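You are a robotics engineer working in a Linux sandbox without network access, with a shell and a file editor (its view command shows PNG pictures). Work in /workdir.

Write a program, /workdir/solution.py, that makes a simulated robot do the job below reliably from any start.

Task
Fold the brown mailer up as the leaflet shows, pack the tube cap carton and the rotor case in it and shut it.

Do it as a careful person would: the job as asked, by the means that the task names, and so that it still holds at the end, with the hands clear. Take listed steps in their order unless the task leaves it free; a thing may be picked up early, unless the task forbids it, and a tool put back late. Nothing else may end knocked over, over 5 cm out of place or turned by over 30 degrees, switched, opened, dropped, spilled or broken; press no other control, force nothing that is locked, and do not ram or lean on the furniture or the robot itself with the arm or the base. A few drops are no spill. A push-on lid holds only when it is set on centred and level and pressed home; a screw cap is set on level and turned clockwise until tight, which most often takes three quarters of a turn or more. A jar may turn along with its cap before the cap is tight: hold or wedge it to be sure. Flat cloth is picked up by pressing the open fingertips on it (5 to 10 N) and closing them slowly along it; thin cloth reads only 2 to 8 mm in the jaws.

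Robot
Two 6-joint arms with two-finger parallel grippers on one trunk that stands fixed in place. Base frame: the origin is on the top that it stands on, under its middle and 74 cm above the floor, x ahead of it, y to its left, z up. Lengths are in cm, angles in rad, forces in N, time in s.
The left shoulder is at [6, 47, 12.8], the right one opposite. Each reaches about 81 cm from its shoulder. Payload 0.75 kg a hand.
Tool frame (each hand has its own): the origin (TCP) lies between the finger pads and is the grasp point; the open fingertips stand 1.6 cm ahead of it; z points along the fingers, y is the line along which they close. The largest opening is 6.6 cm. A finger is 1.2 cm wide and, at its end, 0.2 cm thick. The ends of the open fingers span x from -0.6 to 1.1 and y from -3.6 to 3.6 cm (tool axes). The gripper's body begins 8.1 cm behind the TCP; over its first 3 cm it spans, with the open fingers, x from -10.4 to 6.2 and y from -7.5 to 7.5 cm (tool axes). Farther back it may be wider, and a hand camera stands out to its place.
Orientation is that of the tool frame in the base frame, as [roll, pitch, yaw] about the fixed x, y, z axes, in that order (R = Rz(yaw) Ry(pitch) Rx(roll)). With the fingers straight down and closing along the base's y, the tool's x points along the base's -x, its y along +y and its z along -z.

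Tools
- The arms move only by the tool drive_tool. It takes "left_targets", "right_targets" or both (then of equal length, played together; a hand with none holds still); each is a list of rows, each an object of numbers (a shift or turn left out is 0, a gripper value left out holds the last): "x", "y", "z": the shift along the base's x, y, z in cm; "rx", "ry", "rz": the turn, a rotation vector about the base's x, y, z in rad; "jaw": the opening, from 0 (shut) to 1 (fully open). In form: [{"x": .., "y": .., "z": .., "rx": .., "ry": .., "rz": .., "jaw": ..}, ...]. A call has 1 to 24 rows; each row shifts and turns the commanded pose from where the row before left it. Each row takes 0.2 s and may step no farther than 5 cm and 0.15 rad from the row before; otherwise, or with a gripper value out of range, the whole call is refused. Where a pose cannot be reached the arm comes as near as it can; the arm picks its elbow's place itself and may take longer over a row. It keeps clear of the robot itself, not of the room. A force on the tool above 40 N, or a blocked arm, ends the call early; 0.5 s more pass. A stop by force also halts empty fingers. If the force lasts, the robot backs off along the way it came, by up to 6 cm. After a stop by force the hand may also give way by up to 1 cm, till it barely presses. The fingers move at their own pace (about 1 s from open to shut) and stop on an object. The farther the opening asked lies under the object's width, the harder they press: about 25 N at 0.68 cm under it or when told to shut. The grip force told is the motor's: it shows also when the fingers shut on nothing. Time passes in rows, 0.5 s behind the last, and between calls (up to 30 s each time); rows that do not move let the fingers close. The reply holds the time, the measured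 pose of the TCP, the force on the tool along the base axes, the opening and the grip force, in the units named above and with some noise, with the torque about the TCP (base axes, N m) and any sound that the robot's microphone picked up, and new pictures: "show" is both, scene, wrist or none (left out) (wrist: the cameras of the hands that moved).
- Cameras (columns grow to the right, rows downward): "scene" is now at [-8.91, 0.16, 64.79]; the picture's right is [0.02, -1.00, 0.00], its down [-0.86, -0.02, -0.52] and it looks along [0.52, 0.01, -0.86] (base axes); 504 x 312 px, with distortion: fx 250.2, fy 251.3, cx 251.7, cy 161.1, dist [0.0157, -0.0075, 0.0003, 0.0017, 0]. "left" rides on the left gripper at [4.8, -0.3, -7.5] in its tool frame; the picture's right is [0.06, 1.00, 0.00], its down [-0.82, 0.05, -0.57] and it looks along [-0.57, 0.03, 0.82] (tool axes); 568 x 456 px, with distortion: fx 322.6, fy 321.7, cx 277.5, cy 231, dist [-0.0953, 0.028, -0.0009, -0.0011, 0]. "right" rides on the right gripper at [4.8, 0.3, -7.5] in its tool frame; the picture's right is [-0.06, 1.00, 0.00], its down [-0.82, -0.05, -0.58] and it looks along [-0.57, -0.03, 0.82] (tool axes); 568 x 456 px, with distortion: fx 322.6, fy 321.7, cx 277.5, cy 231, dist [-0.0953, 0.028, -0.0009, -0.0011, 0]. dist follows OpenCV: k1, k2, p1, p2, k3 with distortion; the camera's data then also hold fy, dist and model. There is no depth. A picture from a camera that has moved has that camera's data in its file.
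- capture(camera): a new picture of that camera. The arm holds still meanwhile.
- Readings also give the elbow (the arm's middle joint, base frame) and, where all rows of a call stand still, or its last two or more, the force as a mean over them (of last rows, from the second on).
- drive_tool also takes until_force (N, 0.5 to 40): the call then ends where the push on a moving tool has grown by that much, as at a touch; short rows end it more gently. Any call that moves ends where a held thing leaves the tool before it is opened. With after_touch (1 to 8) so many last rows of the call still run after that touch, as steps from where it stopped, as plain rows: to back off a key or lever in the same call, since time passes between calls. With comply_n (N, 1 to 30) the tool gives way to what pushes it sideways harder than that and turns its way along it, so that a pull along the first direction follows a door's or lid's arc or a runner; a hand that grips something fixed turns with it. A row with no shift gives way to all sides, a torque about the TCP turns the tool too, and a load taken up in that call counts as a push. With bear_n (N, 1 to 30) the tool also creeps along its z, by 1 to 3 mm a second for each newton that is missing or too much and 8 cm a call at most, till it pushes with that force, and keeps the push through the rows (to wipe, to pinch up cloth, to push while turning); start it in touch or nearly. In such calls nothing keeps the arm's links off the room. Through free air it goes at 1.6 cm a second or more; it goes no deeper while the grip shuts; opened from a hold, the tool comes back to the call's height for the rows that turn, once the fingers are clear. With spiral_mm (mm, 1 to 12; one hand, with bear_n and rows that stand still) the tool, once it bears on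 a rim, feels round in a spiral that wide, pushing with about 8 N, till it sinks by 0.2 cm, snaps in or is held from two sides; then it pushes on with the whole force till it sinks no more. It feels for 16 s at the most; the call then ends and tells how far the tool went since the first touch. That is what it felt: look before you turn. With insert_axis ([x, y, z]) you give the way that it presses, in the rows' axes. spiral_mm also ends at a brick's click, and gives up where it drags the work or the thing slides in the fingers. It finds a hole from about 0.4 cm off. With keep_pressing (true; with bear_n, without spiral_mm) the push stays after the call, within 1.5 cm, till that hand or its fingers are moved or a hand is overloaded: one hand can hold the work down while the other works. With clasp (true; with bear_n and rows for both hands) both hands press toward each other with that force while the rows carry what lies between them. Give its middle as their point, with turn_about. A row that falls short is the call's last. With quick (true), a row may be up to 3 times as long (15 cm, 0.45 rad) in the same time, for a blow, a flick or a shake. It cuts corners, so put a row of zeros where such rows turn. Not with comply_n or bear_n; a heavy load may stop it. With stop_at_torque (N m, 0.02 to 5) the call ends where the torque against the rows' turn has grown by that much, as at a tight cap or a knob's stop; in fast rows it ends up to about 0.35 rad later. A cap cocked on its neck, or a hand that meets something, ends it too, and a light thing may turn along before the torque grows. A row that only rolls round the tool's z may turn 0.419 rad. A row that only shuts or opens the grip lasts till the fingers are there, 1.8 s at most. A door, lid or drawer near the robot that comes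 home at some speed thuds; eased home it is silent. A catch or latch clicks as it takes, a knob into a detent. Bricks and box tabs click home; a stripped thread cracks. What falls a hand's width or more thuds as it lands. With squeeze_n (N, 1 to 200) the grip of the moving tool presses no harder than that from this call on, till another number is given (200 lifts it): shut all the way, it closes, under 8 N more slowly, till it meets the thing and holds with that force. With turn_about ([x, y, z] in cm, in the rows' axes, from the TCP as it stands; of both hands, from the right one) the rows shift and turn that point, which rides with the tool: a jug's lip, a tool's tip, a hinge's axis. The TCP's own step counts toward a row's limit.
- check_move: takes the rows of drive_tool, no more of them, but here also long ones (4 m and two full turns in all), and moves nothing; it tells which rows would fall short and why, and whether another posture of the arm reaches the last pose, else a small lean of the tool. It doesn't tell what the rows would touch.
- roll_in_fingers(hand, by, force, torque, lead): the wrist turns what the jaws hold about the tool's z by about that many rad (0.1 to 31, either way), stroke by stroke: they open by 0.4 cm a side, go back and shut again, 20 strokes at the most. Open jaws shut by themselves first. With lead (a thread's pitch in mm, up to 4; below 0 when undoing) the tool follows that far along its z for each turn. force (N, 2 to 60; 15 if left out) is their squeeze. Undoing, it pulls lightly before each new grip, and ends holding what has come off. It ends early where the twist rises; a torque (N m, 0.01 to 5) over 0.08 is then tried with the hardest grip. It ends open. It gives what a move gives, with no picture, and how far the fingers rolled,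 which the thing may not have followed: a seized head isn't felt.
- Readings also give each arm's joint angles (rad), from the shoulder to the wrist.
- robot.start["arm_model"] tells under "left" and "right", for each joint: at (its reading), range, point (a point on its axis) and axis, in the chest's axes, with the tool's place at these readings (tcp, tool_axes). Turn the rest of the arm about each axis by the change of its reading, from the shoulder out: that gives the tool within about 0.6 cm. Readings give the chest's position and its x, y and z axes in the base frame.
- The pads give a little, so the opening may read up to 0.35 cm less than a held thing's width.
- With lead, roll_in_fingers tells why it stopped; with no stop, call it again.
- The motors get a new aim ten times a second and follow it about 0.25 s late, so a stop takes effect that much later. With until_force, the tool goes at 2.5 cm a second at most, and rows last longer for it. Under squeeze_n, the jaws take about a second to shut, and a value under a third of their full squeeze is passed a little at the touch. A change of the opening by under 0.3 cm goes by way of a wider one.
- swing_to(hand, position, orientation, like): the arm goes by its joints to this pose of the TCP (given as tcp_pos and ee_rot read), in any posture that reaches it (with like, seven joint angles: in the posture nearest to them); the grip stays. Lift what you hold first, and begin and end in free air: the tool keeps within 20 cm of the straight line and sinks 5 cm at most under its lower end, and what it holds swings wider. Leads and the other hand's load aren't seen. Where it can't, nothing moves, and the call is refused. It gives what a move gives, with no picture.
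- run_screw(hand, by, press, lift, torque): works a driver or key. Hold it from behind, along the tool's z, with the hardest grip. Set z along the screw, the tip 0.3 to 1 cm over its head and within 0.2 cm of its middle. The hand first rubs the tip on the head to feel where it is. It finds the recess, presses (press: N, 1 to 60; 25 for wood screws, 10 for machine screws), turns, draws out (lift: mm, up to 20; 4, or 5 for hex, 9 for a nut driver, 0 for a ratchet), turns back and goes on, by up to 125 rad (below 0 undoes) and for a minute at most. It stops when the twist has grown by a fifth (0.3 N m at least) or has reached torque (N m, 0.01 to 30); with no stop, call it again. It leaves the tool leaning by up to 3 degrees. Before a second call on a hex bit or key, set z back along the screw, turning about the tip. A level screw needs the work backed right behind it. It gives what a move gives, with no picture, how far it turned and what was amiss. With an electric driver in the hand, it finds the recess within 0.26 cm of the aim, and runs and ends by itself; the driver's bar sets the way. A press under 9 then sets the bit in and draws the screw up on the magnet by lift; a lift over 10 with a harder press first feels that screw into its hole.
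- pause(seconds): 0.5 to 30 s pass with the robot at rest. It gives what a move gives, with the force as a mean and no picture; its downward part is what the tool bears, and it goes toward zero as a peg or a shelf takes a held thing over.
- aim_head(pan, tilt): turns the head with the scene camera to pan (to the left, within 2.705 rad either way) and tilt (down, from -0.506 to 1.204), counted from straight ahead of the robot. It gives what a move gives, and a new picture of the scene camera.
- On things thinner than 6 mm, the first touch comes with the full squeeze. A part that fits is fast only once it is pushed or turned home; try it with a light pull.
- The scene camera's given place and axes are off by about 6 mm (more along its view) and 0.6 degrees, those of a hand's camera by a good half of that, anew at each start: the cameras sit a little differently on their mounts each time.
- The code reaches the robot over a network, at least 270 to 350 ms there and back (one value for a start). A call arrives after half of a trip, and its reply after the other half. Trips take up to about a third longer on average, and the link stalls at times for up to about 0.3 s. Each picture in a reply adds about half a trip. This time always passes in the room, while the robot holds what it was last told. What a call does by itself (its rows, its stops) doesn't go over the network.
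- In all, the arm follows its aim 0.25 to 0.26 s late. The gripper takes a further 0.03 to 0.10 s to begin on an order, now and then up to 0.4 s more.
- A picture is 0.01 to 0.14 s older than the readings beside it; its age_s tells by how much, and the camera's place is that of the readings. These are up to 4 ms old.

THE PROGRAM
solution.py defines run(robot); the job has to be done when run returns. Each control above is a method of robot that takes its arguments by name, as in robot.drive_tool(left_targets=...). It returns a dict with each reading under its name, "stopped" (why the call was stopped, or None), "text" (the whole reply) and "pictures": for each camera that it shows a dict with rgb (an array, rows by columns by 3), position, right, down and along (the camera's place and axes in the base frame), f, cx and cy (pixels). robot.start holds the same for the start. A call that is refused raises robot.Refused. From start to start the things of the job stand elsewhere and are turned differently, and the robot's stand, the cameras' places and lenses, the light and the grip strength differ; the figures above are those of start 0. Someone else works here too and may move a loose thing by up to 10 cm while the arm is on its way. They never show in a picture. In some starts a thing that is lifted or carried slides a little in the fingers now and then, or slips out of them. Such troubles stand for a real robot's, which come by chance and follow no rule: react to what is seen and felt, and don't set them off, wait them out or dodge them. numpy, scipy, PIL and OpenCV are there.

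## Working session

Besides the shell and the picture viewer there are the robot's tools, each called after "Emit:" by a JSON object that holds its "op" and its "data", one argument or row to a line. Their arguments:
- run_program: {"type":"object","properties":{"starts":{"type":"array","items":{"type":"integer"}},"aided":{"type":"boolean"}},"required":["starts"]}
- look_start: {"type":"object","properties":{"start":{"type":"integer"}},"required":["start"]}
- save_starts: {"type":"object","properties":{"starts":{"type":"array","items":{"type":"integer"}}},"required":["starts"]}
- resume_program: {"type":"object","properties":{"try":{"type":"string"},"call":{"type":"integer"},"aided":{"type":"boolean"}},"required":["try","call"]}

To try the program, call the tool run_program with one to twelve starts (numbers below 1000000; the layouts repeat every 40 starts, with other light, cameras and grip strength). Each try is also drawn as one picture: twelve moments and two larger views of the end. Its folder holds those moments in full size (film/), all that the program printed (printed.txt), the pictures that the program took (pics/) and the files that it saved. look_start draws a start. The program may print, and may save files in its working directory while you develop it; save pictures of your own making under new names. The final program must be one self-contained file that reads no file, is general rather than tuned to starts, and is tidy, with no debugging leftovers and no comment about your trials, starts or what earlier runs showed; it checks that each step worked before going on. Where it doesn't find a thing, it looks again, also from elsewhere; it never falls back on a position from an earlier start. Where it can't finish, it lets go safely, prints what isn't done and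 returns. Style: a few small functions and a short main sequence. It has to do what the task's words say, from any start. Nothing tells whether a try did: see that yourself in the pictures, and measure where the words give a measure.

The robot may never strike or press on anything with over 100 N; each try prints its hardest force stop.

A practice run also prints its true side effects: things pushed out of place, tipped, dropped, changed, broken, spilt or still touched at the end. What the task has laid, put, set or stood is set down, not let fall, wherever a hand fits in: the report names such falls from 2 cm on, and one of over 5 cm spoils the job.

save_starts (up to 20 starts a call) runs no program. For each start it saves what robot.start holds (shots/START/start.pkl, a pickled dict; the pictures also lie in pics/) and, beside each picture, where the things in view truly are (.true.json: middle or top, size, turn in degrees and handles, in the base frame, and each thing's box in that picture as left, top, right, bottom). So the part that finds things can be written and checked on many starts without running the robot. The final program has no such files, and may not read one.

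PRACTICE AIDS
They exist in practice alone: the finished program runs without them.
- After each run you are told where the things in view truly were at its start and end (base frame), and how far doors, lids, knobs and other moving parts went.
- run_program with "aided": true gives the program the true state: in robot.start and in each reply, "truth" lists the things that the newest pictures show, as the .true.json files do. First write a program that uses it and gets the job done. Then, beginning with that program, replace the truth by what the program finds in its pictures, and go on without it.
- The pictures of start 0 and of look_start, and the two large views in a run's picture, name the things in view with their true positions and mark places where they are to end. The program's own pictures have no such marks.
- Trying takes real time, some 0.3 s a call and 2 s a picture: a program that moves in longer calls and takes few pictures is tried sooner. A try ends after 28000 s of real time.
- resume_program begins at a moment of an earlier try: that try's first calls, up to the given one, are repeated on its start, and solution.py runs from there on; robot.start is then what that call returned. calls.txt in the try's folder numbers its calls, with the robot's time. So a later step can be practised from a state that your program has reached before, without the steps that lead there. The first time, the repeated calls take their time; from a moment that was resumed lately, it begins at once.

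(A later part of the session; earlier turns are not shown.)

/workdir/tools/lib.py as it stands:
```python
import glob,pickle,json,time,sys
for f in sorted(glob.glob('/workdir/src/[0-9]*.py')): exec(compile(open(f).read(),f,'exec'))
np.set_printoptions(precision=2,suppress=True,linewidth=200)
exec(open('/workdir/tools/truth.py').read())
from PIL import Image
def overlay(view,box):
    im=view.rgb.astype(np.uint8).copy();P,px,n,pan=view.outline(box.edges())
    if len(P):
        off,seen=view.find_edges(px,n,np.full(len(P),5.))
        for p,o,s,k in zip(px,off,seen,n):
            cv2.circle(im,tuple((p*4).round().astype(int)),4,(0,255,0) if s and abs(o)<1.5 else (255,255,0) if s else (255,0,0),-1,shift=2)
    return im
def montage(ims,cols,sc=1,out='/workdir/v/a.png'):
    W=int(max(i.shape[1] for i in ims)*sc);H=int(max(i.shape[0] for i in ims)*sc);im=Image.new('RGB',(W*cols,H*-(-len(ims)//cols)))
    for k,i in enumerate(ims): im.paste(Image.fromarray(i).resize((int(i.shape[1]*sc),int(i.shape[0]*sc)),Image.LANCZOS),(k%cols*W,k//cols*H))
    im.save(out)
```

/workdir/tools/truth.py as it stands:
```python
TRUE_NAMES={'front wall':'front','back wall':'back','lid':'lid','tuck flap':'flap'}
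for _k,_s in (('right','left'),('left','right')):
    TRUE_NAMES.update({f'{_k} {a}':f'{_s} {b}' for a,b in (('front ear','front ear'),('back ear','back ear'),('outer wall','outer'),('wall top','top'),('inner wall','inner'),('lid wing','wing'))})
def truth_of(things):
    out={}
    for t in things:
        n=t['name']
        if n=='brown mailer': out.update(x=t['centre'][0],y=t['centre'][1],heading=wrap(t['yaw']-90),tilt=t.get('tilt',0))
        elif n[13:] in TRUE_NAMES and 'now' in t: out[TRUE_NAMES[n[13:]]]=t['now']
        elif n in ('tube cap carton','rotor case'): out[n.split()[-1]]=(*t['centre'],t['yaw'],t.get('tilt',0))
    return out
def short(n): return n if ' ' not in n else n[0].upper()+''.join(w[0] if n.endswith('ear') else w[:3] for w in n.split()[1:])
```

```bash
cd /workdir && cat src/5_skills.py src/6_steps.py
```

```text
# ---------------------------------------------------------------- handling the card

CARD_FRICTION = 0.7
ARM_STIFFNESS = 3.5  # N per cm, sideways


def hold(job, hand, spot, axes, jaw, force=12):
    """Press the mailer down with the fingertips."""
    spot = np.array(spot, float)
    job.approach(hand, Goal(spot + 7 * Z, axes, jaw), TIP - 0.6 * np.sign(axes[2, 0]) * U)
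    job.move(hand, Goal(spot + 1.2 * Z), Goal(spot, force=-4 * Z, stride=0.4), Goal(force=-force * Z))
    if abs(job.lag(hand)[2]) > 0.55:
        raise Trouble(f'the {hand} hand did not come down on the card')


def release(job, hand, jaw=None, distance=5, then=5 * Z):
    """Let go where the hand has got to, and draw it back along its fingers."""
    point, axes = job.pose(hand, measured=True)
    back = point - distance * axes[:, 2]
    job.move(hand, Goal(point, axes), Goal(jaw=jaw), Goal(back), Goal(back + then, stride=3), wait=0,
             squeeze_n=FULL_SQUEEZE)


def drag(job, hands, x, heading=0):
    """Slide the mailer to the robot's centre line with the hands that hold it."""
    box, there = job.box, Mailer()
    there.set(x=x, heading=heading)
    points, axes = zip(*map(job.pose, hands))
    forces = np.array([job.arms[hand].force for hand in hands])

    def slide(target, pulls):
        start, plans = np.array([box['x'], box['y'], box['heading']]), {hand: [] for hand in hands}
        for place in np.linspace(start, target, 3 + int(norm((target - start) * [1, 1, 0.25])))[1:]:
            box.set(**dict(zip(('x', 'y', 'heading'), place)))
            for hand, *pose, force in zip(hands, points, axes, forces + pulls):
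                arm = job.arms[hand]
                plans[hand].append((job.joints(hand, *pose, np.sign(arm.q[4])), force, arm.jaw))
        job.play(plans)
        return np.array([box.axes @ job.lag(hand) for hand in hands]) * [1, 1, 0]

    target, ways = np.array([x, 0, heading]), there.to_base(points) - box.to_base(points)
    pulls = CARD_FRICTION * (-forces[:, 2:]).clip(0) * ways / norm(ways, axis=1, keepdims=True).clip(1)
    lags = slide(target, pulls)
    if abs(lags).max() > 0.6:
        lags = slide(target, pulls - ARM_STIFFNESS * lags)
    slide(target + lags.mean(0), 0)


def crease(job, hand, edge, outward, length, flip, fold, squeeze=9.5):
    """Start a fold: one fingertip holds the card down while the other one lifts its edge."""
    jaw, press = min(OPEN, length + 0.9), -1.48 * squeeze * Z
    spot = edge - (jaw - 0.66) * outward + 0.3 * Z

    def tilted(angle):
        return turn(np.cross(outward, Z), angle) @ tool(-Z, -flip * outward)

    # Touching down with each fingertip in turn tells the tilt at which the outer one is as low as it can be.
    job.approach(hand, Goal(spot + 5 * Z, tilted(-5.5), jaw), TIP + flip * jaw / 2 * V)
    job.move(hand, Goal(spot + Z), Goal(spot, force=-5 * Z, stride=0.4), wait=2)
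    point, axes = job.pose(hand, measured=True)
    job.move(hand, Goal(axes=tilted(1), force=-8 * Z), wait=2)
    step = point[2] - flip * jaw * axes[2, 1] - job.pose(hand, measured=True)[0][2]
    level = np.degrees(step / jaw) - 0.1
    # The width of the grip tells how far from the crease the inner fingertip stands.
    for tries_left in (3, 2, 1, 0):
        job.move(hand, Goal(spot, tilted(level), force=press), wait=0)
        job.grip(hand, length - 0.9, jaw + 0.2, press, squeeze)
        miss = job.width(hand) - length + 0.02
        if abs(miss) < 0.13 or not tries_left:
            break
        above, spot = spot + 0.5 * Z, spot + 0.7 * miss * outward
        job.move(hand, Goal(jaw=jaw, force=-8 * Z), Goal(above), Goal(spot + 0.5 * Z))
    job.arms[hand].tip = TIP + flip * job.width(hand) / 2 * V
    spot = job.pose(hand)[0] + job.lag(hand) * [1, 1, 0]
    job.move(hand, *[Goal(spot, tilted(level + angle), force=press) for angle in np.r_[0.6, 1.5, 3:fold + 1:4]])
    job.move(hand, Goal(jaw=min(OPEN, job.width(hand) + 0.5), force=press), Goal(spot + 0.3 * Z),
             Goal(spot + 2 * Z - 1.5 * tilted(fold)[:, 2]), Goal(spot + 8 * Z, tilted(20)),
             wait=0, squeeze_n=FULL_SQUEEZE)


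def scoop(job, hand, panel, hinge, length, angle, flip, slant=0, wrist=1):
    """Get one finger under a barely raised panel, with the hand at `angle`, and pinch it up to that angle."""
    axes = hinge.hand(angle, flip, slant)

    def entry(back):
        under_edge = hinge.at(job.box[panel], length, -HALF_CARD) - 0.45 * hinge.normal(angle)
        depth = min(2.3, (under_edge[2] - 0.15 - 0.2 * cos(angle)) / sin(angle) - 0.6 * abs(sin(slant)))
        jaw = depth * tan(angle - job.box[panel]) + 1.5
        point = under_edge - depth * hinge.along(angle) + jaw / 2 * hinge.normal(angle)
        return Goal(point - back * axes[:, 2], axes, jaw), depth / cos(angle - job.box[panel])

    def squeezed(fold):
        gap = depth * sin(angle - fold)
        point = hinge.at(fold, length - depth) - gap / 2 * hinge.normal(angle)
        return Goal(point, jaw=gap + 0.3, force=-2 * Z * (fold > job.box[panel]), stride=1)

    job.approach(hand, entry(4)[0], wrist=wrist, folds=[panel])
    inside, depth = entry(0)
    job.move(hand, entry(3)[0], inside._replace(stride=1))
    job.move(hand, *map(squeezed, np.linspace(job.box[panel], angle, 6)), wait=0)
    job.box.state[panel] = angle
    job.grip(hand, force=-2 * Z)


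def pinch(job, hand, panel, spot, fingers, flip, jaw=3.2, distance=7, wrist=1):
    """Take a raised panel between the jaws; `spot` and `fingers` are given on the flat blank."""
    def at(back):
        axes = job.box.place(panel)[0] @ tool(fingers, flip * Z)
        return Goal(job.box.on(panel, *spot) - back * axes[:, 2], axes, jaw)

    job.approach(hand, at(distance), wrist=wrist, folds=lineage(panel))
    job.move(hand, at(distance - 1), at(0), wait=0)
    job.grip(hand)


def carry(job, hand, panel, stages, forces=0 * Z):
    """Move the hand that grips a panel so that its innermost folds pass through these stages."""
    box, stages = job.box, np.reshape(stages, (len(stages), -1))
    folds = lineage(panel)[-stages.shape[1]:]
    (point, axes), (rotation, shift) = job.pose(hand), box.place(panel)
    point, axes = (point - shift) @ rotation, rotation.T @ axes
    last, goals = np.r_[[box[fold] for fold in folds], job.arms[hand].force @ box.axes], []
    for stage in np.hstack([stages, np.broadcast_to(forces, (len(stages), 3))]):
        for between in np.linspace(last, stage, 2 + int(abs(stage - last)[:-3].max() / 6.2))[1:]:
            box.state.update(zip(folds, between))
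            rotation, shift = box.place(panel)
            goals.append(Goal(rotation @ point + shift, rotation @ axes, force=between[-3:]))
        last = stage
    job.move(hand, *goals)
    if job.width(hand) < 0.1:
        raise Trouble(f'the {panel} slipped out of the {hand} hand')


def hold_side(job, hand):
    """Hold the mailer by this hand's side: on the flat wall, or on top of the finished one."""
    s = SIDE[hand]
    if job.box.latched(hand):
        hold(job, hand, [0, 7.9 * s, 6.2], lean(0, 35 * s, s * U), 6)
    else:
        hold(job, hand, [0, 11.5 * s, 0.3], lean(0, 30 * s, s * U), OPEN)


def pinch_front(job, hand):
    s = SIDE[hand]
    pinch(job, hand, 'front', (9, 2.8 * s), [-cos(35), -s * sin(35), 0], -s, jaw=3)


def hold_front(job, hand):
    pinch_front(job, hand)
    carry(job, hand, 'front', [91], -8 * Z)


# ---------------------------------------------------------------- the steps

FLAT_X, LIFTING_X, UPRIGHT_X = 22, 31.8, 25.5  # the mailer's middle before, while and after its lid is lifted
LOOKOUT = (29, 21, 19, 0, 30, 0)
CALIBRATION_POSES = [LOOKOUT, (25, 16, 16, -29, 35, 117), (18, 21, 12, -24, 29, 83), (15, 17, 12, 39, -9, 7),
                     (18, 18, 10, 22, 46, -124), (15, 15, 10, -27, 20, -88), (25, 22, 10, 19, 38, 134)]


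def calibrate(job):
    """Find the mailer, and from its outline the true poses of the cameras and the hands."""
    job.call('aim_head', pan=0, tilt=1.15)
    for _ in range(3):
        if job.sight.calibrate(job.look_from(*pose) for pose in CALIBRATION_POSES):
            break
    else:
        raise Trouble('the flat mailer was not found')
    for hand, arm in job.arms.items():
        arm.offsets = job.sight.errors[CAMERA_SLOTS[hand]][:6]
        arm.q = arm.q + arm.offsets
    job.survey()


def square_up(job, slack):
    """Drag the mailer to where the work on it is within reach, in strokes if it has far to turn."""
    box = job.box
    x = UPRIGHT_X if box['back'] > 45 else LIFTING_X if box['front'] > 61 else FLAT_X
    slack = 7 if box['lid'] > 20 else 1 if x == LIFTING_X else slack
    for _ in range(6):
        heading = box.state['heading'] = wrap(box['heading'])
        half_raised = any(20 < box[f'{side} outer'] < 80 for side in SIDE)
        if half_raised or max(abs(heading) / 4, abs(box['x'] - x), abs(box['y'])) < slack:
            return
        stroke, yaw = np.clip(heading, -64, 64), np.clip(heading, -32, 32) - heading
        hands = ['right'] if box.latched('left') else list(SIDE)
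        for hand in hands:
            if box.latched('left'):
                pinch_front(job, hand)
            else:
                spot = [min(0, 29.5 - max(x, box['x'])), (10 if yaw else 11.5) * SIDE[hand], 0.3]
                hold(job, hand, turn(Z, yaw) @ spot, turn(Z, yaw) @ lean(20, 20 * SIDE[hand], SIDE[hand] * U), 0, 8)
        drag(job, hands, x if stroke == heading else min(box['x'], 14), heading - stroke)
        for hand in hands:
            release(job, hand, 3 * box.latched('left'))
        job.survey()
    raise Trouble('the mailer does not come to its place')


def crease_inner_wall(job, hand):
    s = SIDE[hand]
    crease(job, hand, np.array([2.5, 20.5 * s, 0]), s * V, 5.58, -s, 47)
    job.box.set(hand, inner=20)


def crease_front_wall(job, hand):
    crease(job, hand, np.array([11.14, -3, 0]), U, 5.75, 1, 51, squeeze=13)
    job.box.set(front=19)


def fold_front_wall(job, hand):
    """Card springs back, so each fold is taken well past upright, and more than once."""
    scoop(job, hand, 'front', Hinge([5.16, -3, HALF_CARD], U), 5.84, 50, 1, slant=20)
    carry(job, hand, 'front', [135, 80, 135, 80, 135, 78], -6 * Z)
    release(job, hand, 3)


def crease_wing(job, hand):
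    crease(job, hand, np.array([-16.8, 12.1, 0]), V, 4.9, -1, 43)
    job.box.set(hand, wing=18)


def fold_back_wall(job, hand):
    """Lift the lid by its wing, which brings the back wall up, and bend the lid back out of the way."""
    holder, wall, lying = OTHER[hand], PANELS['back'][1], job.box['back'] < 45
    if lying:
        hold(job, holder, [-1.9, 0, 0.3], lean(22, 0, V), OPEN)
    if job.box['back'] < 15:
        scoop(job, hand, 'left wing', Hinge([-16.5, 7.2, HALF_CARD], V), 4.9, 43, 1, slant=-5, wrist=-1)
        carry(job, hand, 'left wing', [(25, 0, 22)], 3 * wall.normal(25))
    else:
        pinch(job, hand, 'left wing', (-16.5, 10), [sin(5), -cos(5), 0], 1, wrist=-1)
    if lying:
        carry(job, hand, 'left wing', [(55, 0, 8)], 3 * wall.normal(55))
        drag(job, [holder, hand], UPRIGHT_X + 1)
        carry(job, hand, 'left wing', [(85, 0, 0), (42, 0, 0)], [3 * U, 0 * U])
        release(job, holder, distance=7, then=2 * U - 5 * V + 3 * Z)
    hold(job, holder, [1.3, -13.3, 0.3], lean(0, -42, -U), 5)
    carry(job, hand, 'left wing', [(70, 0, 0), (128, 0, 0), (135, -45, 0), (152, -70, 0), (76, -30, 0)],
          [3 * U - 3 * Z, -4 * Z, -2.5 * U - 11 * Z, -2.5 * U - 9 * Z, -Z])
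    release(job, hand, 3, 4.5, then=5 * U + 4 * Z)
    release(job, holder)


def fold_ears(job, hand):
    s = SIDE[hand]
    hold_side(job, OTHER[hand])
    for wall, way, slant in (('back', -1, 26), ('front', 1, 12)):
        ear = f'{hand} {wall} ear'
        if job.box[ear] < 65:
            pinch(job, hand, ear, (8 * way, 11.6 * s), [-way * cos(slant), -s * sin(slant), 0], -s * way)
            carry(job, hand, ear, [146, 82, 146, 82, 146, 86])
            release(job, hand, 2.5, then=5 * Z + 5 * s * V)
    release(job, OTHER[hand])


def raise_side(job, hand):
    """Stand the side wall up, then grip it lower down to break the stiff crease along its top."""
    s, inner = SIDE[hand], f'{hand} inner'
    wall = Hinge([1.5, 8.33 * s, HALF_CARD], s * V)
    hold_side(job, OTHER[hand])
    if sum(job.box[fold] for fold in lineage(inner)) < 35:
        scoop(job, hand, inner, Hinge([2, 14.92 * s, HALF_CARD], s * V), 5.58, 50, -s)
    else:
        pinch(job, hand, inner, (2, 18.2 * s), -s * V, -s, jaw=4)
    carry(job, hand, inner, [(45, 0, 30), (90, 0, 20), (46, 0, 20)], [2 * wall.normal(45), -2 * s * V, 0 * Z])
    release(job, hand, 4.6, 4, then=0 * Z)
    angle = job.box[f'{hand} outer']
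    job.move(hand, Goal(wall.at(angle, 13, 1.1), wall.hand(angle, -s)), Goal(wall.at(angle, 6.14, 1.1), stride=1))
    job.move(hand, Goal(wall.at(angle, 6.14, 0.6), jaw=2.5, stride=0.2),
             Goal(wall.at(angle, 6.14), jaw=0.3, stride=0.2), wait=0)
    job.grip(hand, most=1.0)
    job.box.set(hand, top=0, inner=0)
    carry(job, hand, inner, [(29, 52, 0), (9, 121, 0), (45, 58, 0)], [-wall.normal(29), -2 * wall.normal(9), 0 * Z])
    release(job, hand, 4.6, 7, then=2 * Z)
    job.box.set(hand, outer=37, top=52, inner=16)
    release(job, OTHER[hand])


def ear_grip(box, side):
    """The goal that sets two fingertips on the sloping top edges of this side's ears."""
    s = SIDE[side]
    front, back = box.on(f'{side} front ear', 9.64, 12 * s), box.on(f'{side} back ear', -9.64, 12 * s)
    return Goal((front + back) / 2, lean(0, 15 * s, s * U), min(OPEN, front[0] - back[0] - 0.2))


def draw_walls_up(job, hand):
    """Pull the two ears under this hand together, which stands the front and back walls upright."""
    box, goals = job.box, []
    start = box['front'], box['back'], box[f'{hand} front ear'], box[f'{hand} back ear'], 5
    for front, back, front_ear, back_ear, force in np.linspace(start, (92, 90, 96, 96, 10), 9):
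        box.set(front=front, back=back)
        box.set(hand, front_ear=front_ear, back_ear=back_ear)
        goals.append(ear_grip(box, hand)._replace(force=-force * Z))
    job.move(hand, *goals)
    box.set(hand, front_ear=80, back_ear=80)


def straddle(box, side, outer, top, inner, radius, tilt, play):
    """The goal with one fingertip on the inner wall and the other one outside the outer wall."""
    s = SIDE[side]
    box.set(side, outer=outer, top=top, inner=inner)
    wall, axes = PANELS[f'{side} outer'][1], lean(0, tilt * s, V)
    point, across = box.on(f'{side} inner', 0, s * (14.92 + radius), -HALF_CARD), s * axes[:, 1]
    jaw = min(OPEN, (wall.at(outer, 0, -HALF_CARD) - point) @ wall.normal(outer) / (across @ wall.normal(outer)) + play)
    return Goal(point + across * jaw / 2, axes, jaw)


def between(stages, count):
    """Evenly spaced rows from each stage to the next."""
    return [row for start, end in zip(stages, stages[1:]) for row in np.linspace(start, end, count + 1)[1:]]


def roll_side(job, hand):
    """Roll the inner wall over the ears and press its tab into the slot."""
    box, s, holder = job.box, SIDE[hand], OTHER[hand]
    braced, clicks = not box.latched(holder), job.clicks
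    if braced:
        grip = ear_grip(box, holder)
        job.approach(holder, grip._replace(point=grip.point + 5 * Z), folds=['front', 'back'])
        grip = ear_grip(box, holder)
        job.move(holder, grip._replace(point=grip.point + 0.8 * Z), grip._replace(force=-4 * Z, stride=0.3))
    else:
        hold_side(job, holder)
    stages = [(box[f'{hand} outer'], box[f'{hand} top'], box[f'{hand} inner'], 3.5, 55, 2.2), (55, 66, 20, 3.5, 55, 2.2),
              (63, 66, 22, 3.6, 47, 0.4), (88, 66, 26, 4, 28, 0), (91, 80, 30, 4, 25, 0), (91, 85, 55, 4, 20, 0),
              (91, 85, 72, 4.2, 10, 0), (91, 80, 92, 4.6, 0, 0)]
    first = straddle(box, hand, *stages[0])
    job.approach(hand, first._replace(point=first.point + 2 * s * V + 4 * Z))
    job.move(hand, Goal(first.point + 1.2 * s * V), *[straddle(box, hand, *row) for row in between(stages[:4], 6)])
    if braced:
        draw_walls_up(job, holder)
    job.move(hand, *[straddle(box, hand, *row) for row in between(stages[3:], 6)])
    box.set(hand, outer=90, top=90, inner=90)
    latch(job, hand, clicks)
    release(job, holder, distance=7)


def latch(job, hand, clicks):
    """Squeeze the double wall, rock it, stroke it down and press on its top, till its tab clicks home."""
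    s = SIDE[hand]
    foot, ridge = np.array([0, 8 * s, 1.5]), np.array([0, 7.9 * s, 6.2])
    rocking = [Goal(axes=lean(0, -8 * s, V), force=-8 * Z), Goal(axes=lean(0, -16 * s, V), force=-8 * Z)]
    stroking = [Goal(foot, lean(0, 0, V), 1.6), Goal(foot + 1.5 * Z), Goal(jaw=0), Goal(), Goal(),
                Goal(foot, force=-22 * Z, stride=0.3)]
    for goals, squeeze in (([Goal(foot, lean(0, 0, V), 0, -3 * Z, 1)], FULL_SQUEEZE), (rocking[:1], FULL_SQUEEZE),
                           (rocking[1:], FULL_SQUEEZE), (stroking, 11), (rocking, FULL_SQUEEZE)):
        if job.clicks == clicks:
            job.move(hand, *goals, wait=3, squeeze_n=squeeze)
    job.move(hand, Goal(foot, lean(0, 0, V), 1.5), Goal(jaw=3), Goal(foot + 7 * Z), wait=0, squeeze_n=FULL_SQUEEZE)
    if job.clicks == clicks:
        job.move(hand, Goal(jaw=0), Goal(ridge + 0.8 * Z), Goal(ridge, force=-4 * Z, stride=0.3),
                 Goal(force=-12 * Z), wait=2)
    release(job, hand, distance=3)


def fold_flap(job, hand):
    hold_front(job, OTHER[hand])
    pinch(job, hand, 'flap', (-24, 5), [sin(15), -cos(15), 0], 1, jaw=5, distance=10, wrist=-1)
    carry(job, hand, 'flap', [128, 66])
    release(job, hand, 2.5, 9, then=3 * V)
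    release(job, OTHER[hand], 3)


def fold_wing(job, hand):
    """Turn the wing a little by hand, then push it round and squeeze it flat against the lid."""
    box, s, wing = job.box, SIDE[hand], f'{hand} wing'
    hinge = Hinge([-15.5, 7.2 * s, HALF_CARD], s * V)

    def behind(angle, gap=0.):
        yaw, (rotation, shift) = np.interp(angle, [0, 110], [35, 0]), box.place('lid')
        across = hinge.normal(-yaw)
        point = hinge.at(angle, 3.8, -np.interp(angle, [40, 110], [0.35, 0.15]) - gap)
        jaw = max(0, point[2] + np.interp(angle, [80, 130], [1, 0]))
        axes = tool(-hinge.along(-yaw) + tan(25) * U, s * across)
        return Goal(rotation @ (point - jaw / 2 * across) + shift, rotation @ axes, jaw)

    hold_front(job, OTHER[hand])
    if box[wing] < 14:
        pinch(job, hand, wing, (-16.8, 10.3 * s), [cos(27), -s * sin(27), 0], s, jaw=4)
        carry(job, hand, wing, [50, 21])
        release(job, hand, 2.5, 6, then=6 * s * V)
        job.play({hand: job.to_post(hand, *LOOKOUT)}, 0)
    first = behind(box[wing], 1.5)
    job.approach(hand, first._replace(point=first.point - 3.5 * first.axes[:, 2]), wrist=-1, folds=lineage(wing))
    job.move(hand, behind(box[wing], 1.5), *map(behind, np.linspace(box[wing], 170, 18)))
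    job.move(hand, *map(behind, np.linspace(160, 90, 7)), wait=0)
    box.set(hand, wing=95)
    release(job, hand, distance=5, then=2 * s * V + 4 * Z)
    release(job, OTHER[hand], 3)


def shut_lid(job, hand):
    """Bring the lid over with one finger behind it, while the other one steers the flap inside the front wall."""
    box, s, holder = job.box, SIDE[hand], OTHER[hand]

    def steer(back, lid, flap, tilt, play):
        box.set(back=back, lid=lid, flap=flap)
        axes, outside = lean(tilt, 8 * s, U - 0.2 * s * V), -box.place('lid')[0][:, 2]
        point, across = box.on('flap', -24.2, s, -HALF_CARD), axes[:, 1]
        jaw = np.clip(((point - box.on('lid', -18, 0, -HALF_CARD)) @ outside + play) / (across @ outside), 2.5, OPEN)
        return Goal(point - jaw / 2 * across, axes, jaw, np.clip(lid / 50, 0, 1) * (-2 * U - 4.5 * Z))

    def press(lid, tilt, jaw):
        box.set(lid=lid)
        axes = lean(tilt, 8 * s, U - 0.2 * s * V)
        return Goal(box.on('lid', -17.8, s, -HALF_CARD) + jaw / 2 * axes[:, 1], axes, jaw, -4 * Z)

    hold(job, holder, [0, -8.15 * s, 6.2], lean(0, -48 * s, V), 0, force=15)
    stages = np.array([(box['back'], box['lid'], box['flap'], -5, 1.3), (88, 0, 72, 0, 1.3), (89, 25, 84, 0, 1.3),
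                       (89, 40, 103, 8, 0.8), (89, 48, 121, 20, 0.1), (89, 60, 124, 30, 0.1), (89, 70, 117, 32, 0.1)])
    stages[:, 1] = stages[:, 1].clip(min(box['lid'], 50))
    first = steer(*stages[0])
    job.approach(hand, Goal(first.point - 6 * first.axes[:, 2], first.axes, first.jaw))
    job.move(hand, *[steer(*row) for row in [stages[0], *between(stages, 7)]])
    if job.lag(hand)[2] > 1:
        raise Trouble('the flap did not go in')
    job.move(hand, *[press(*row) for row in between([(70, 32, job.arms[hand].jaw), (92, 8, 5.6)], 8)],
             Goal(force=-10 * Z))
    box.set(lid=90, flap=90)
    release(job, hand)
    release(job, holder)
```

```bash
cd /workdir && cat src/7_packing.py src/8_main.py; cat tools/dry.py
```

```text
# ---------------------------------------------------------------- picking and packing

SEARCH_POSES = [LOOKOUT, (22, 32, 27, 0, -10, 0), (26, 22, 24, 0, 10, 100), (14, 20, 26, 0, -10, 180)]
COLUMNS, BERTHS = np.array([[0, 0], shoulder('left')[:2], shoulder('right')[:2]]), np.array([10, 13.5, 13.5])
HAND_CORNERS = np.array([[0, 7.5, -11], [0, -7.5, -11], [6.2, 0, -10], [-10.4, 0, -13]])
ITEM_SQUEEZE = 15


def find_items(job, *names):
    """These items' poses (x, y, z of the foot, heading), looked for from one place after another."""
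    best = dict.fromkeys(names, (0, None))
    for pose in SEARCH_POSES:
        for view in job.look_from(*pose):
            best = {name: max(best[name], spot_item(view, name), key=lambda found: found[0]) for name in names}
        if all(score > 0.65 for score, _ in best.values()):
            break
    for name, (score, _) in best.items():
        if score < 0.45:
            raise Trouble(f'the {name} was not found')
    return [place for _, place in best.values()]


def item_grip(place, rise=0.):
    """The fingertips' point and axes, in the base frame, for holding an item at this pose."""
    return place[:3] + (0.65 + rise) * Z, turn(Z, place[3]) @ lean(15, 0, V)


def room(hand, place):
    """How much room the robot's own columns leave the hand at this grip; negative where it cannot get there."""
    point, axes = item_grip(place)
    if any(inverse(hand, point + rise * Z - axes @ TIP, axes, 1) is None for rise in (0, 9)):
        return -np.inf
    return np.min(norm((point + HAND_CORNERS @ axes.T)[:, None, :2] - COLUMNS, axis=2) - BERTHS)


def pull_clear(job, hand, place):
    """Slide an item away from the nearest column with the fingertips on its top."""
    pull = 6 * np.r_[unit(min(place[:2] - COLUMNS, key=norm)), 0, 0]
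    place = max((np.r_[place[:3], heading] for heading in range(-180, 180, 15)),
                key=lambda pose: min(room(hand, pose), room(hand, pose + pull)))
    top, end = (job.fixed(*item_grip(pose, 1.15), jaw=1.5) for pose in (place, place + pull))
    job.play({hand: job.route(hand, top._replace(point=top.point + 8 * Z))}, 0)
    job.move(hand, Goal(top.point + Z), Goal(top.point, force=-4 * Z, stride=0.3),
             Goal(end.point, force=-4 * Z, stride=0.8))
    release(job, hand)


def pick(job, name, place):
    """Lift the item by its long sides. Returns the hand and the pose at which the item lay."""
    hand = 'left' if place[1] > 0 else 'right'
    for _ in range(3):
        headings = sorted(wrap(place[3] + np.array([0, 180])), key=abs)
        place = max((np.r_[place[:3], heading] for heading in headings), key=lambda grip: min(room(hand, grip), 0))
        if room(hand, place) >= 0:
            break
        pull_clear(job, hand, place)
        place, = find_items(job, name)
    job.play({hand: job.route(hand, job.fixed(*item_grip(place, 9)))}, 2, 'wrist')
    score, place = spot_item(job.sight.views(job.reply)[0], name, place)
    if score < 0.45:
        raise Trouble(f'the {name} is not where it was')
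    grip = job.fixed(*item_grip(place))
    job.move(hand, grip._replace(point=grip.point + 3.5 * Z), grip._replace(stride=0.8), wait=0)
    job.grip(hand, SIZES[name][1] - 0.6, SIZES[name][1] + 0.4, squeeze=ITEM_SQUEEZE)
    job.move(hand, Goal(grip.point + 3 * Z, stride=0.8), wait=0)
    return hand, place


def put(job, hand, name, place, over=3):
    """Lower the held item onto this pose from `over` cm above it, and let go once it stands."""
    grip = job.fixed(*item_grip(place), jaw=0)
    job.move(hand, grip._replace(point=grip.point + over * Z), Goal(grip.point + Z, stride=1.2),
             Goal(grip.point, force=-3 * Z, stride=0.3))
    if job.width(hand) < SIZES[name][1] - 0.8:
        raise Trouble(f'the {name} slipped out of the {hand} hand')
    if job.lag(hand)[2] > 0.9:
        job.move(hand, Goal(grip.point + over * Z))
        return False
    job.move(hand, Goal(job.pose(hand, measured=True)[0]), Goal(jaw=job.width(hand) + 0.8), wait=2)
    job.move(hand, Goal(grip.point + 3 * Z, stride=1), Goal(grip.point + 11 * Z), wait=2, show='wrist',
             squeeze_n=FULL_SQUEEZE)
    return True


def carry_low(job, hand, place):
    job.play({hand: job.route(hand, job.fixed(*item_grip(place, 3), jaw=0))}, 0)


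def swept(box):
    """Points (x, y) that the blank's edge passes on its way to the station and beyond it."""
    start = np.array([box['x'], box['y'], wrap(box['heading'])])
    turned = [[min(start[0], 14), 0, np.clip(start[2], -64, 64)]] if abs(start[2]) > 64 else []
    ghost, points = Mailer(), [[LIFTING_X - 16.5, 21, 0]]
    for x, y, heading in between([start, *turned, [FLAT_X, 0, 0], [LIFTING_X, 0, 0]], 8):
        ghost.set(x=x, y=y, heading=heading)
        points += [edge[0][::3] for edge in ghost.edges()]
    return np.vstack(points)[:, :2]


def make_room(job):
    """Set aside the items that lie where the blank or the hands have to pass."""
    places, way = find_items(job, *SIZES), swept(job.box)
    for i, name in enumerate(SIZES):
        place, other = places[i], places[1 - i]
        if norm(way - place[:2], axis=1).min() < 6.5:
            spots = grid(np.arange(0., 27), np.sign(place[1]) * np.arange(20., 39))
            gaps = [norm(spots[:, None] - points, axis=2).min(1) - least
                    for points, least in ((way, 8.5), (COLUMNS, 21.5), (other[None, :2], 11))]
            best = np.argmax(np.min(gaps, axis=0).clip(max=0) - 0.02 * norm(spots - place[:2], axis=1))
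            hand, _ = pick(job, name, place)
            places[i] = np.r_[spots[best], 0, 0]
            carry_low(job, hand, places[i])
            put(job, hand, name, places[i])
            job.survey()


def pack(job, name):
    """Lay the item lengthwise on the mailer's floor, beside the other one."""
    box = job.box
    hand, origin = pick(job, name, *find_items(job, name))
    side = -sum(job.packed.values()) or SIDE[hand]
    inside = np.r_[box.to_base([-0.3, side * (5.6 - 0.63 * SIZES[name][1]), 0.3]), box['heading']]
    beside = np.r_[box.to_base([1, 16 * SIDE[hand], 0]), box['heading']]
    job.move(hand, Goal(job.pose(hand)[0] + max(0, 10 - origin[0]) * U), wait=0)
    carry_low(job, hand, beside)
    job.move(hand, Goal(box.from_base(beside[:3]) + 8.3 * Z), wait=0)
    if not put(job, hand, name, inside, over=7.4):
        job.move(hand, Goal(box.from_base(beside[:3]) + 8.3 * Z), wait=0)
        carry_low(job, hand, origin)
        put(job, hand, name, origin)
        raise Trouble(f'the {name} did not go down into the mailer')
    if spot_item(job.sight.views(job.reply)[0], name, inside)[0] < 0.3:
        raise Trouble(f'the {name} is not seen in the mailer')
    job.packed[name] = side


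# ---------------------------------------------------------------- the job

# What to do, with which hand or item, and how far it must leave the folds bent at least (0: only measure).
STEPS = [
    *[(crease_inner_wall, hand, named(hand, inner=13)) for hand in SIDE],
    (crease_front_wall, 'right', named(front=13)),
    (fold_front_wall, 'right', named(front=62)),
    (crease_wing, 'left', named(left_wing=12)),
    (fold_back_wall, 'left', named(back=65, lid=-20, left_wing=0)),
    *[(fold_ears, hand, named(hand, back_ear=65, front_ear=65, wing=0)) for hand in SIDE],
    *[step for hand in SIDE for step in ((raise_side, hand, named(hand, outer=25, top=30, inner=0)),
                                         (roll_side, hand, named(hand, outer=80, top=0, inner=0)))],
    (fold_flap, 'left', named(flap=50)),
    *[(fold_wing, hand, named(hand, wing=80)) for hand in SIDE],
    *[(pack, name, {}) for name in SIZES],
    (shut_lid, 'right', named(lid=80, flap=0)),
]


def let_go(job):
    """Open both hands where they are and draw them back."""
    for hand in SIDE:
        try:
            release(job, hand, min(OPEN, job.width(hand) + 2), 3)
        except Trouble as trouble:
            print(f'The {hand} hand could not draw back: {trouble}.')


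def attempt(job, step, subject, least):
    """Do one step and check it by eye; where it goes wrong, let go, look again and repeat it."""
    for slack in (1.5, 1.5, 1, 1):
        before = dict(job.box.state)
        try:
            if job.box['back'] < 45:
                make_room(job)
            square_up(job, slack)
            step(job, subject)
            job.survey(list(least))
            if all(job.box[fold] * np.sign(angle) >= abs(angle) for fold, angle in least.items()):
                return
            print(f'{step.__name__} ({subject}) did not take.')
        except Trouble as trouble:
            print(f'{step.__name__} ({subject}): {trouble}.')
            let_go(job)
            job.box.state.update({fold: before[fold] for fold in FOLDS})
            job.survey(list(least))
    raise Trouble(f'{step.__name__} ({subject}) failed four times')


def run(robot):
    job, remaining = Job(robot), list(STEPS)
    try:
        calibrate(job)
        while remaining:
            attempt(job, *remaining[0])
            remaining.pop(0)
        print('The mailer is folded, packed and shut.')
    except Trouble as trouble:
        let_go(job)
        print(f'Stopped: {trouble}. Not done:', ', '.join(f'{step.__name__} ({what})' for step, what, _ in remaining))
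"""kinematic dry run of src/*: dry.py [layout] [-v] [dx,dy,dheading offset from the station]"""
exec(open('/workdir/tools/lib.py').read())
from scipy.spatial import cKDTree
def hand_points(w):
    g=lambda x,y,z,n:np.stack(np.meshgrid(*[np.linspace(a,b,k) for (a,b),k in zip((x,y,z),n)]),-1).reshape(-1,3)
    f=np.array([(x*(.6+.29*d),s*(w/2+y*(.2+.36*d)),1.6-d) for d in np.arange(0,7.7,.5) for x in (-1,0,1) for y in (0,1) for s in (-1,1)])
    body=np.vstack([g((-3,3),(-7.5,7.5),(-11.1,-8.1),(5,11,3)),g((3,6.2),(-2.2,2.2),(-10.5,-7.5),(3,4,3)),g((-12,-3),(-2.5,2.5),(-15,-10),(7,4,4)),g((-3,3),(-3,3),(-22,-11),(3,3,6))])
    return f,body
def panel_dist(box,name,X):
    R,t=box.place(name);L=(box.from_base(X)-t)@R;a=PANELS[name][2];d=np.roll(a,-1,0)-a
    r=L[:,None,:2]-a;k=np.clip((r*d).sum(-1)/(d*d).sum(-1),0,1);e=norm(r-k[...,None]*d,axis=-1).min(1)
    ins=(((a[:,1]>L[:,1,None])!=(a[:,1]+d[:,1]>L[:,1,None]))&(r[...,0]<d[:,0]*r[...,1]/(d[:,1]+1e-12))).sum(1)%2==1
    return np.hypot(np.where(ins,0,e),L[:,2]-.15)-.15
args=[a for a in sys.argv[1:] if a[0]!='-' or ',' in a];FAST='-f' in sys.argv
class Stub:
    class Refused(Exception): pass
    def __init__(s,start): s.start=start;s.t=0;s.calls=0;s.q={h:read_joints(start,h) for h in SIDE};s.w=dict.fromkeys(SIDE,6.6)
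    def reply(s):
        r=dict(s.start);r.update(t=s.t,stopped=None,text='heard: click',pictures={});s.calls+=1
        for h,q in s.q.items():
            p,R=forward(h,q);r[h+'_tcp_pos']=p;r[h+'_ee_rot']=Rotation.from_matrix(R).as_euler('xyz');r[h+'_joint angles']=np.insert(q,2,0);r[h+'_grip_width']=max(s.w[h],HELD[h])
        return r
    def aim_head(s,**k): return s.reply()
    def swing_to(s,hand,position,orientation,like):
        q=np.delete(like,2);P=np.array([forward(hand,x)[0] for x in np.linspace(s.q[hand],q,20)]);sink=min(P[0,2],P[-1,2])-P[:,2].min();off=norm(np.cross(P-P[0],unit(P[-1]-P[0]+1e-9)),axis=1).max();SWINGS.append((hand,s.q[hand],q,sink,off));print('SWING sinks',sink,'off',off) if sink>3 or off>16 else None;check({hand:[(x,0,s.w[hand]) for x in np.linspace(s.q[hand],q,20)]},'swing');s.q[hand]=q;s.t+=3;return s.reply()
    def drive_tool(s,**kw):
        for h in SIDE:
            if h+'_targets' in kw: n=len(kw[h+'_targets']);s.q[h]=JOB.arms[h].q;s.w[h]=JOB.arms[h].jaw
        s.t+=.2*n+.9;return s.reply()
SWINGS=[];HELD=dict.fromkeys(SIDE,.25);PREV={}
def pts(h,q,w):
    p,R=forward(h,q);return [x@R.T+p for x in hand_points(max(w,HELD[h]))]
def check(plans,tag=''):
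    global PREV
    A0,A1=PREV or dict(JOB.box.state),dict(JOB.box.state);PREV=A1;g=Mailer();names=[];f=sys._getframe(1)
    while f:
        if f.f_code.co_name not in ('play','move','play2','attempt','run','<module>','call','swing_to','route','<dictcomp>','<genexpr>','grip2','one'): names.append(f'{f.f_code.co_name}:{f.f_lineno}')
        f=f.f_back
    if len(plans)==1 and A0!=A1 and not FAST:
        o=OTHER[list(plans)[0]];plans={**plans,o:[(stub.q[o],0,stub.w[o])]*len(plans[OTHER[o]])}
    for h,P in plans.items():
        m={};o=OTHER[h]
        for i,(q,F,w) in enumerate(P):
            k=(i+1)/len(P);g.state={n:A0[n]+(A1[n]-A0[n])*k for n in A1};fi,body=pts(h,q,w);W=np.vstack([fi,body])
            c={'table':body[:,2].min(),'post':np.hypot(*W.T[:2]).min()-4.5,'base':norm(W[:,:2]-shoulder(h)[:2],axis=1).min()-6,'q5':abs(q[4])*4.5+9*(tag=='swing'),'lim':10*min((q-LIMITS[:,0]).min(),(LIMITS[:,1]-q).min())}
            if not FAST:
                qo,_,wo=plans[o][min(i,len(plans[o])-1)] if o in plans else (stub.q[o],0,stub.w[o])
                c['hand']=cKDTree(np.vstack(pts(o,qo,wo))).query(W)[0].min()-.5
                for n in PANELS:
                    if g.on(n,*PANELS[n][2].mean(0))[2]>.5:
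                        c['B:'+short(n)]=panel_dist(g,n,body).min()
                        if tag or names[0][:4] in ('appr','look','carr') and 'carry:' not in names[0]: c['f:'+short(n)]=panel_dist(g,n,fi).min()
            for n,x in c.items(): m[n]=min(m.get(n,99),x)
        bad={n:round(float(x),1) for n,x in m.items() if x<1}
        if bad or '-v' in sys.argv: print(f'{stub.t:.0f}',tag,'<'.join(names[:3]),h[0],str(bad).replace("'",''))
play1=Job.play
def play2(job,plans,*a,**k): check(plans);return play1(job,plans,*a,**k)
Job.play=play2
def grip2(job,hand,least=.1,most=.7,*a,**k):
    job.move(hand,Goal(jaw=0),wait=3);HELD[hand]=least+.9 if len(a)>1 else most-.45;job.reply=stub.reply()
Job.grip=grip2
row1=Arm.row
def row2(arm,q,F,jaw):
    if jaw>HELD[arm.hand]: HELD[arm.hand]=.25
    return row1(arm,q,F,jaw)
Arm.row=row2
Sight.views=lambda s,r:[None]
Sight.follow=Sight.glance=lambda *a:None
def cal(s,shots): list(shots);s.errors=np.zeros(30);JOB.box.set(x=T['x'],y=T['y'],heading=T['heading']);return True
Sight.calibrate=cal
def spot_item(v,name,near=None): return 1,(np.array([*T[name][:2],0,T[name][3]]) if near is None else near)
put1=put
def put(job,hand,name,place,*a,**k):
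    print('   put',name,T[name][:2],'->',place[:2]) if name not in job.packed and place[2]==0 else None
    T[name]=(*place[:3],place[3]);return put1(job,hand,name,place,*a,**k)
pull1=pull_clear
def pull_clear(job,hand,place):
    n=min(SIZES,key=lambda n:norm(np.array(T[n][:2])-place[:2]));a=unit(min(place[:2]-COLUMNS,key=norm));print('   pull',n,place[:2]);pull1(job,hand,place);T[n]=(*(place[:2]+5.5*a),0,T[n][3])
init1=Job.__init__
def init2(job,r):
    global JOB;JOB=job;init1(job,r)
Job.__init__=init2
attempt1=attempt
def attempt(job,step,subject,least):
    if '-q' not in sys.argv: print('==',step.__name__,subject,f'{stub.t:.0f}s',stub.calls)
    if len(args)>1:
        globals()['square_up']=globals()['make_room']=lambda *j:None;job.box.set(**dict(zip(('x','y','heading'),np.array([UPRIGHT_X if job.box['back']>45 else LIFTING_X if job.box['front']>61 else FLAT_X,0,0])+eval(args[1]))))
    if '-s' in sys.argv and step is crease_front_wall: raise SystemExit
    attempt1(job,step,subject,least)
for L in (eval(f'[{args[0]}]') if args else [37]):
    start=pickle.load(open(f'/workdir/shots/{L}/start.pkl','rb'));T={}
    for c in ('left','right','scene'): T.update(truth_of(json.load(open(f'/workdir/shots/{L}/pics/000_{c}.true.json'))['things']))
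    stub=Stub(start);PREV={};print('layout',L)
    try: run(stub)
    except SystemExit: pass
    if '-q' not in sys.argv: print(f'{stub.t:.0f}s',stub.calls,'calls')
```

```bash
cd /workdir && cat tools/creases.py; python3 tools/creases.py 071 | grep -i front | cut -c1-260 | head -30; cat tools/tr.py | head -40
```

```text
import glob,re,sys
for d in sorted(glob.glob('runs/0[5-9]*')+glob.glob('runs/1*')):
    if d[5:8] < sys.argv[1]: continue
    try: L=open(d+'/log.txt').read().split('\n')
    except: continue
    for i,l in enumerate(L):
        m=re.search(r'grip<crease\S* (\w)\[(.*?)\] lag\[(.*?)\] F(\d+) w([\d.]+)(.*)',l)
        if not m: continue
        n=re.search(r'crease\S* \w\[(.*?)\] lag\[(.*?)\] F(\d+) w([\d.]+)',L[i+1]) if i+1<len(L) else None
        if not n or float(n[1].split()[2])>0.6: continue
        p=[float(x) for x in m[2].split()]
        kind='front' if abs(p[1])<4.5 and p[0]>0 else 'wing' if p[0]<-10 else 'inner'
        print(kind, d[5:], 'w',m[5],'->',n[4], 'OK ' if float(n[4])>4 else 'BAD','lag',m[3],'F',m[4],m[6][:24])
front 071_start43 w 5.74 -> 5.59 OK  lag -0.4 -0. -0.1 F 29  rot[-0.4 -0.3 1.7] 
front 071_start48 w 5.68 -> 5.61 OK  lag -0. 0. -0.1 F 25  rot[-0.5 -0.2 0.8] 
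front 071_start50 w 5.85 -> 5.55 OK  lag -0.3 0.1 0.  F 30  rot[-0.2 -0.2 1.4] 
front 071_start51 w 5.77 -> 5.60 OK  lag -0.4 -0.1 -0.2 F 26  rot[-0.6 -0.4 1.6] 
front 071_start52 w 5.75 -> 5.61 OK  lag -0.5 -0.1 0.  F 26  rot[-0.5 -0.3 1.7] 
front 071_start53 w 5.67 -> 5.62 OK  lag -0.3 -0.2 0.1 F 31  rot[-0.3 -0.2 1.7] 
front 071_start54 w 5.63 -> 5.60 OK  lag 0. 0.1 -0.1 F 21  rot[-0.6 -0.6 1. ] 
front 071_start56 w 5.67 -> 0.00 BAD lag -0.3 0. -0.  F 27  rot[-0.5 -0.1 1.2] 
front 071_start56 w 5.88 -> 0.51 BAD lag -0.4 0. 0.  F 29  rot[-0.2 -0. 0.8] 
front 071_start56 w 5.67 -> 5.61 OK  lag -0.2 0.1 -0.  F 26  rot[-0.4 -0.3 0.9] 
front 071_start57 w 5.78 -> 5.61 OK  lag -0.2 -0.1 -0.  F 27  rot[-0.6 -0.1 0.7] 
front 071_start58 w 5.78 -> 5.59 OK  lag -0.2 -0.3 -0.1 F 29  rot[-0.6 -0.3 0.6] 
front 071_start59 w 6.05 -> 5.62 OK  lag -0.3 -0.2 -0.  F 28  rot[-0.5 -0.2 0.9] 
front 071_start63 w 5.73 -> 0.00 BAD lag -0.3 0. -0.  F 27  rot[-0.2 -0.5 1.3] 
front 071_start63 w 5.61 -> 5.58 OK  lag -0.2 -0.2 0.  F 30  rot[-0.6 -0.1 0.7] 
"""tr.py RUN a-b [folds]: the true fold angles in the snapshots"""
import sys,pickle,glob
import numpy as np
wrap=lambda d:(d+180)%360-180
exec(open('/workdir/tools/truth.py').read())
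d=glob.glob(f'/workdir/runs/{sys.argv[1]}*')[0]; a,b=map(int,sys.argv[2].split('-'))
want=sys.argv[3].split(',') if len(sys.argv)>3 else None
for n in range(a,b+1):
    try: S=pickle.load(open(f'{d}/snap{n:03d}.pkl','rb'))
    except FileNotFoundError: break
    T=truth_of(S['reply'].get('truth',[]))
    print(n,S['tag'][:18].ljust(18),*[f"{short(k)}={v:.0f}"+(f"/{S['box'][k]:.0f}" if abs(S['box'][k]-v)>3 else '') for k,v in T.items() if k in S['box'] and k not in('x','y','heading') and (not want or any(w in short(k) for w in want))])
```

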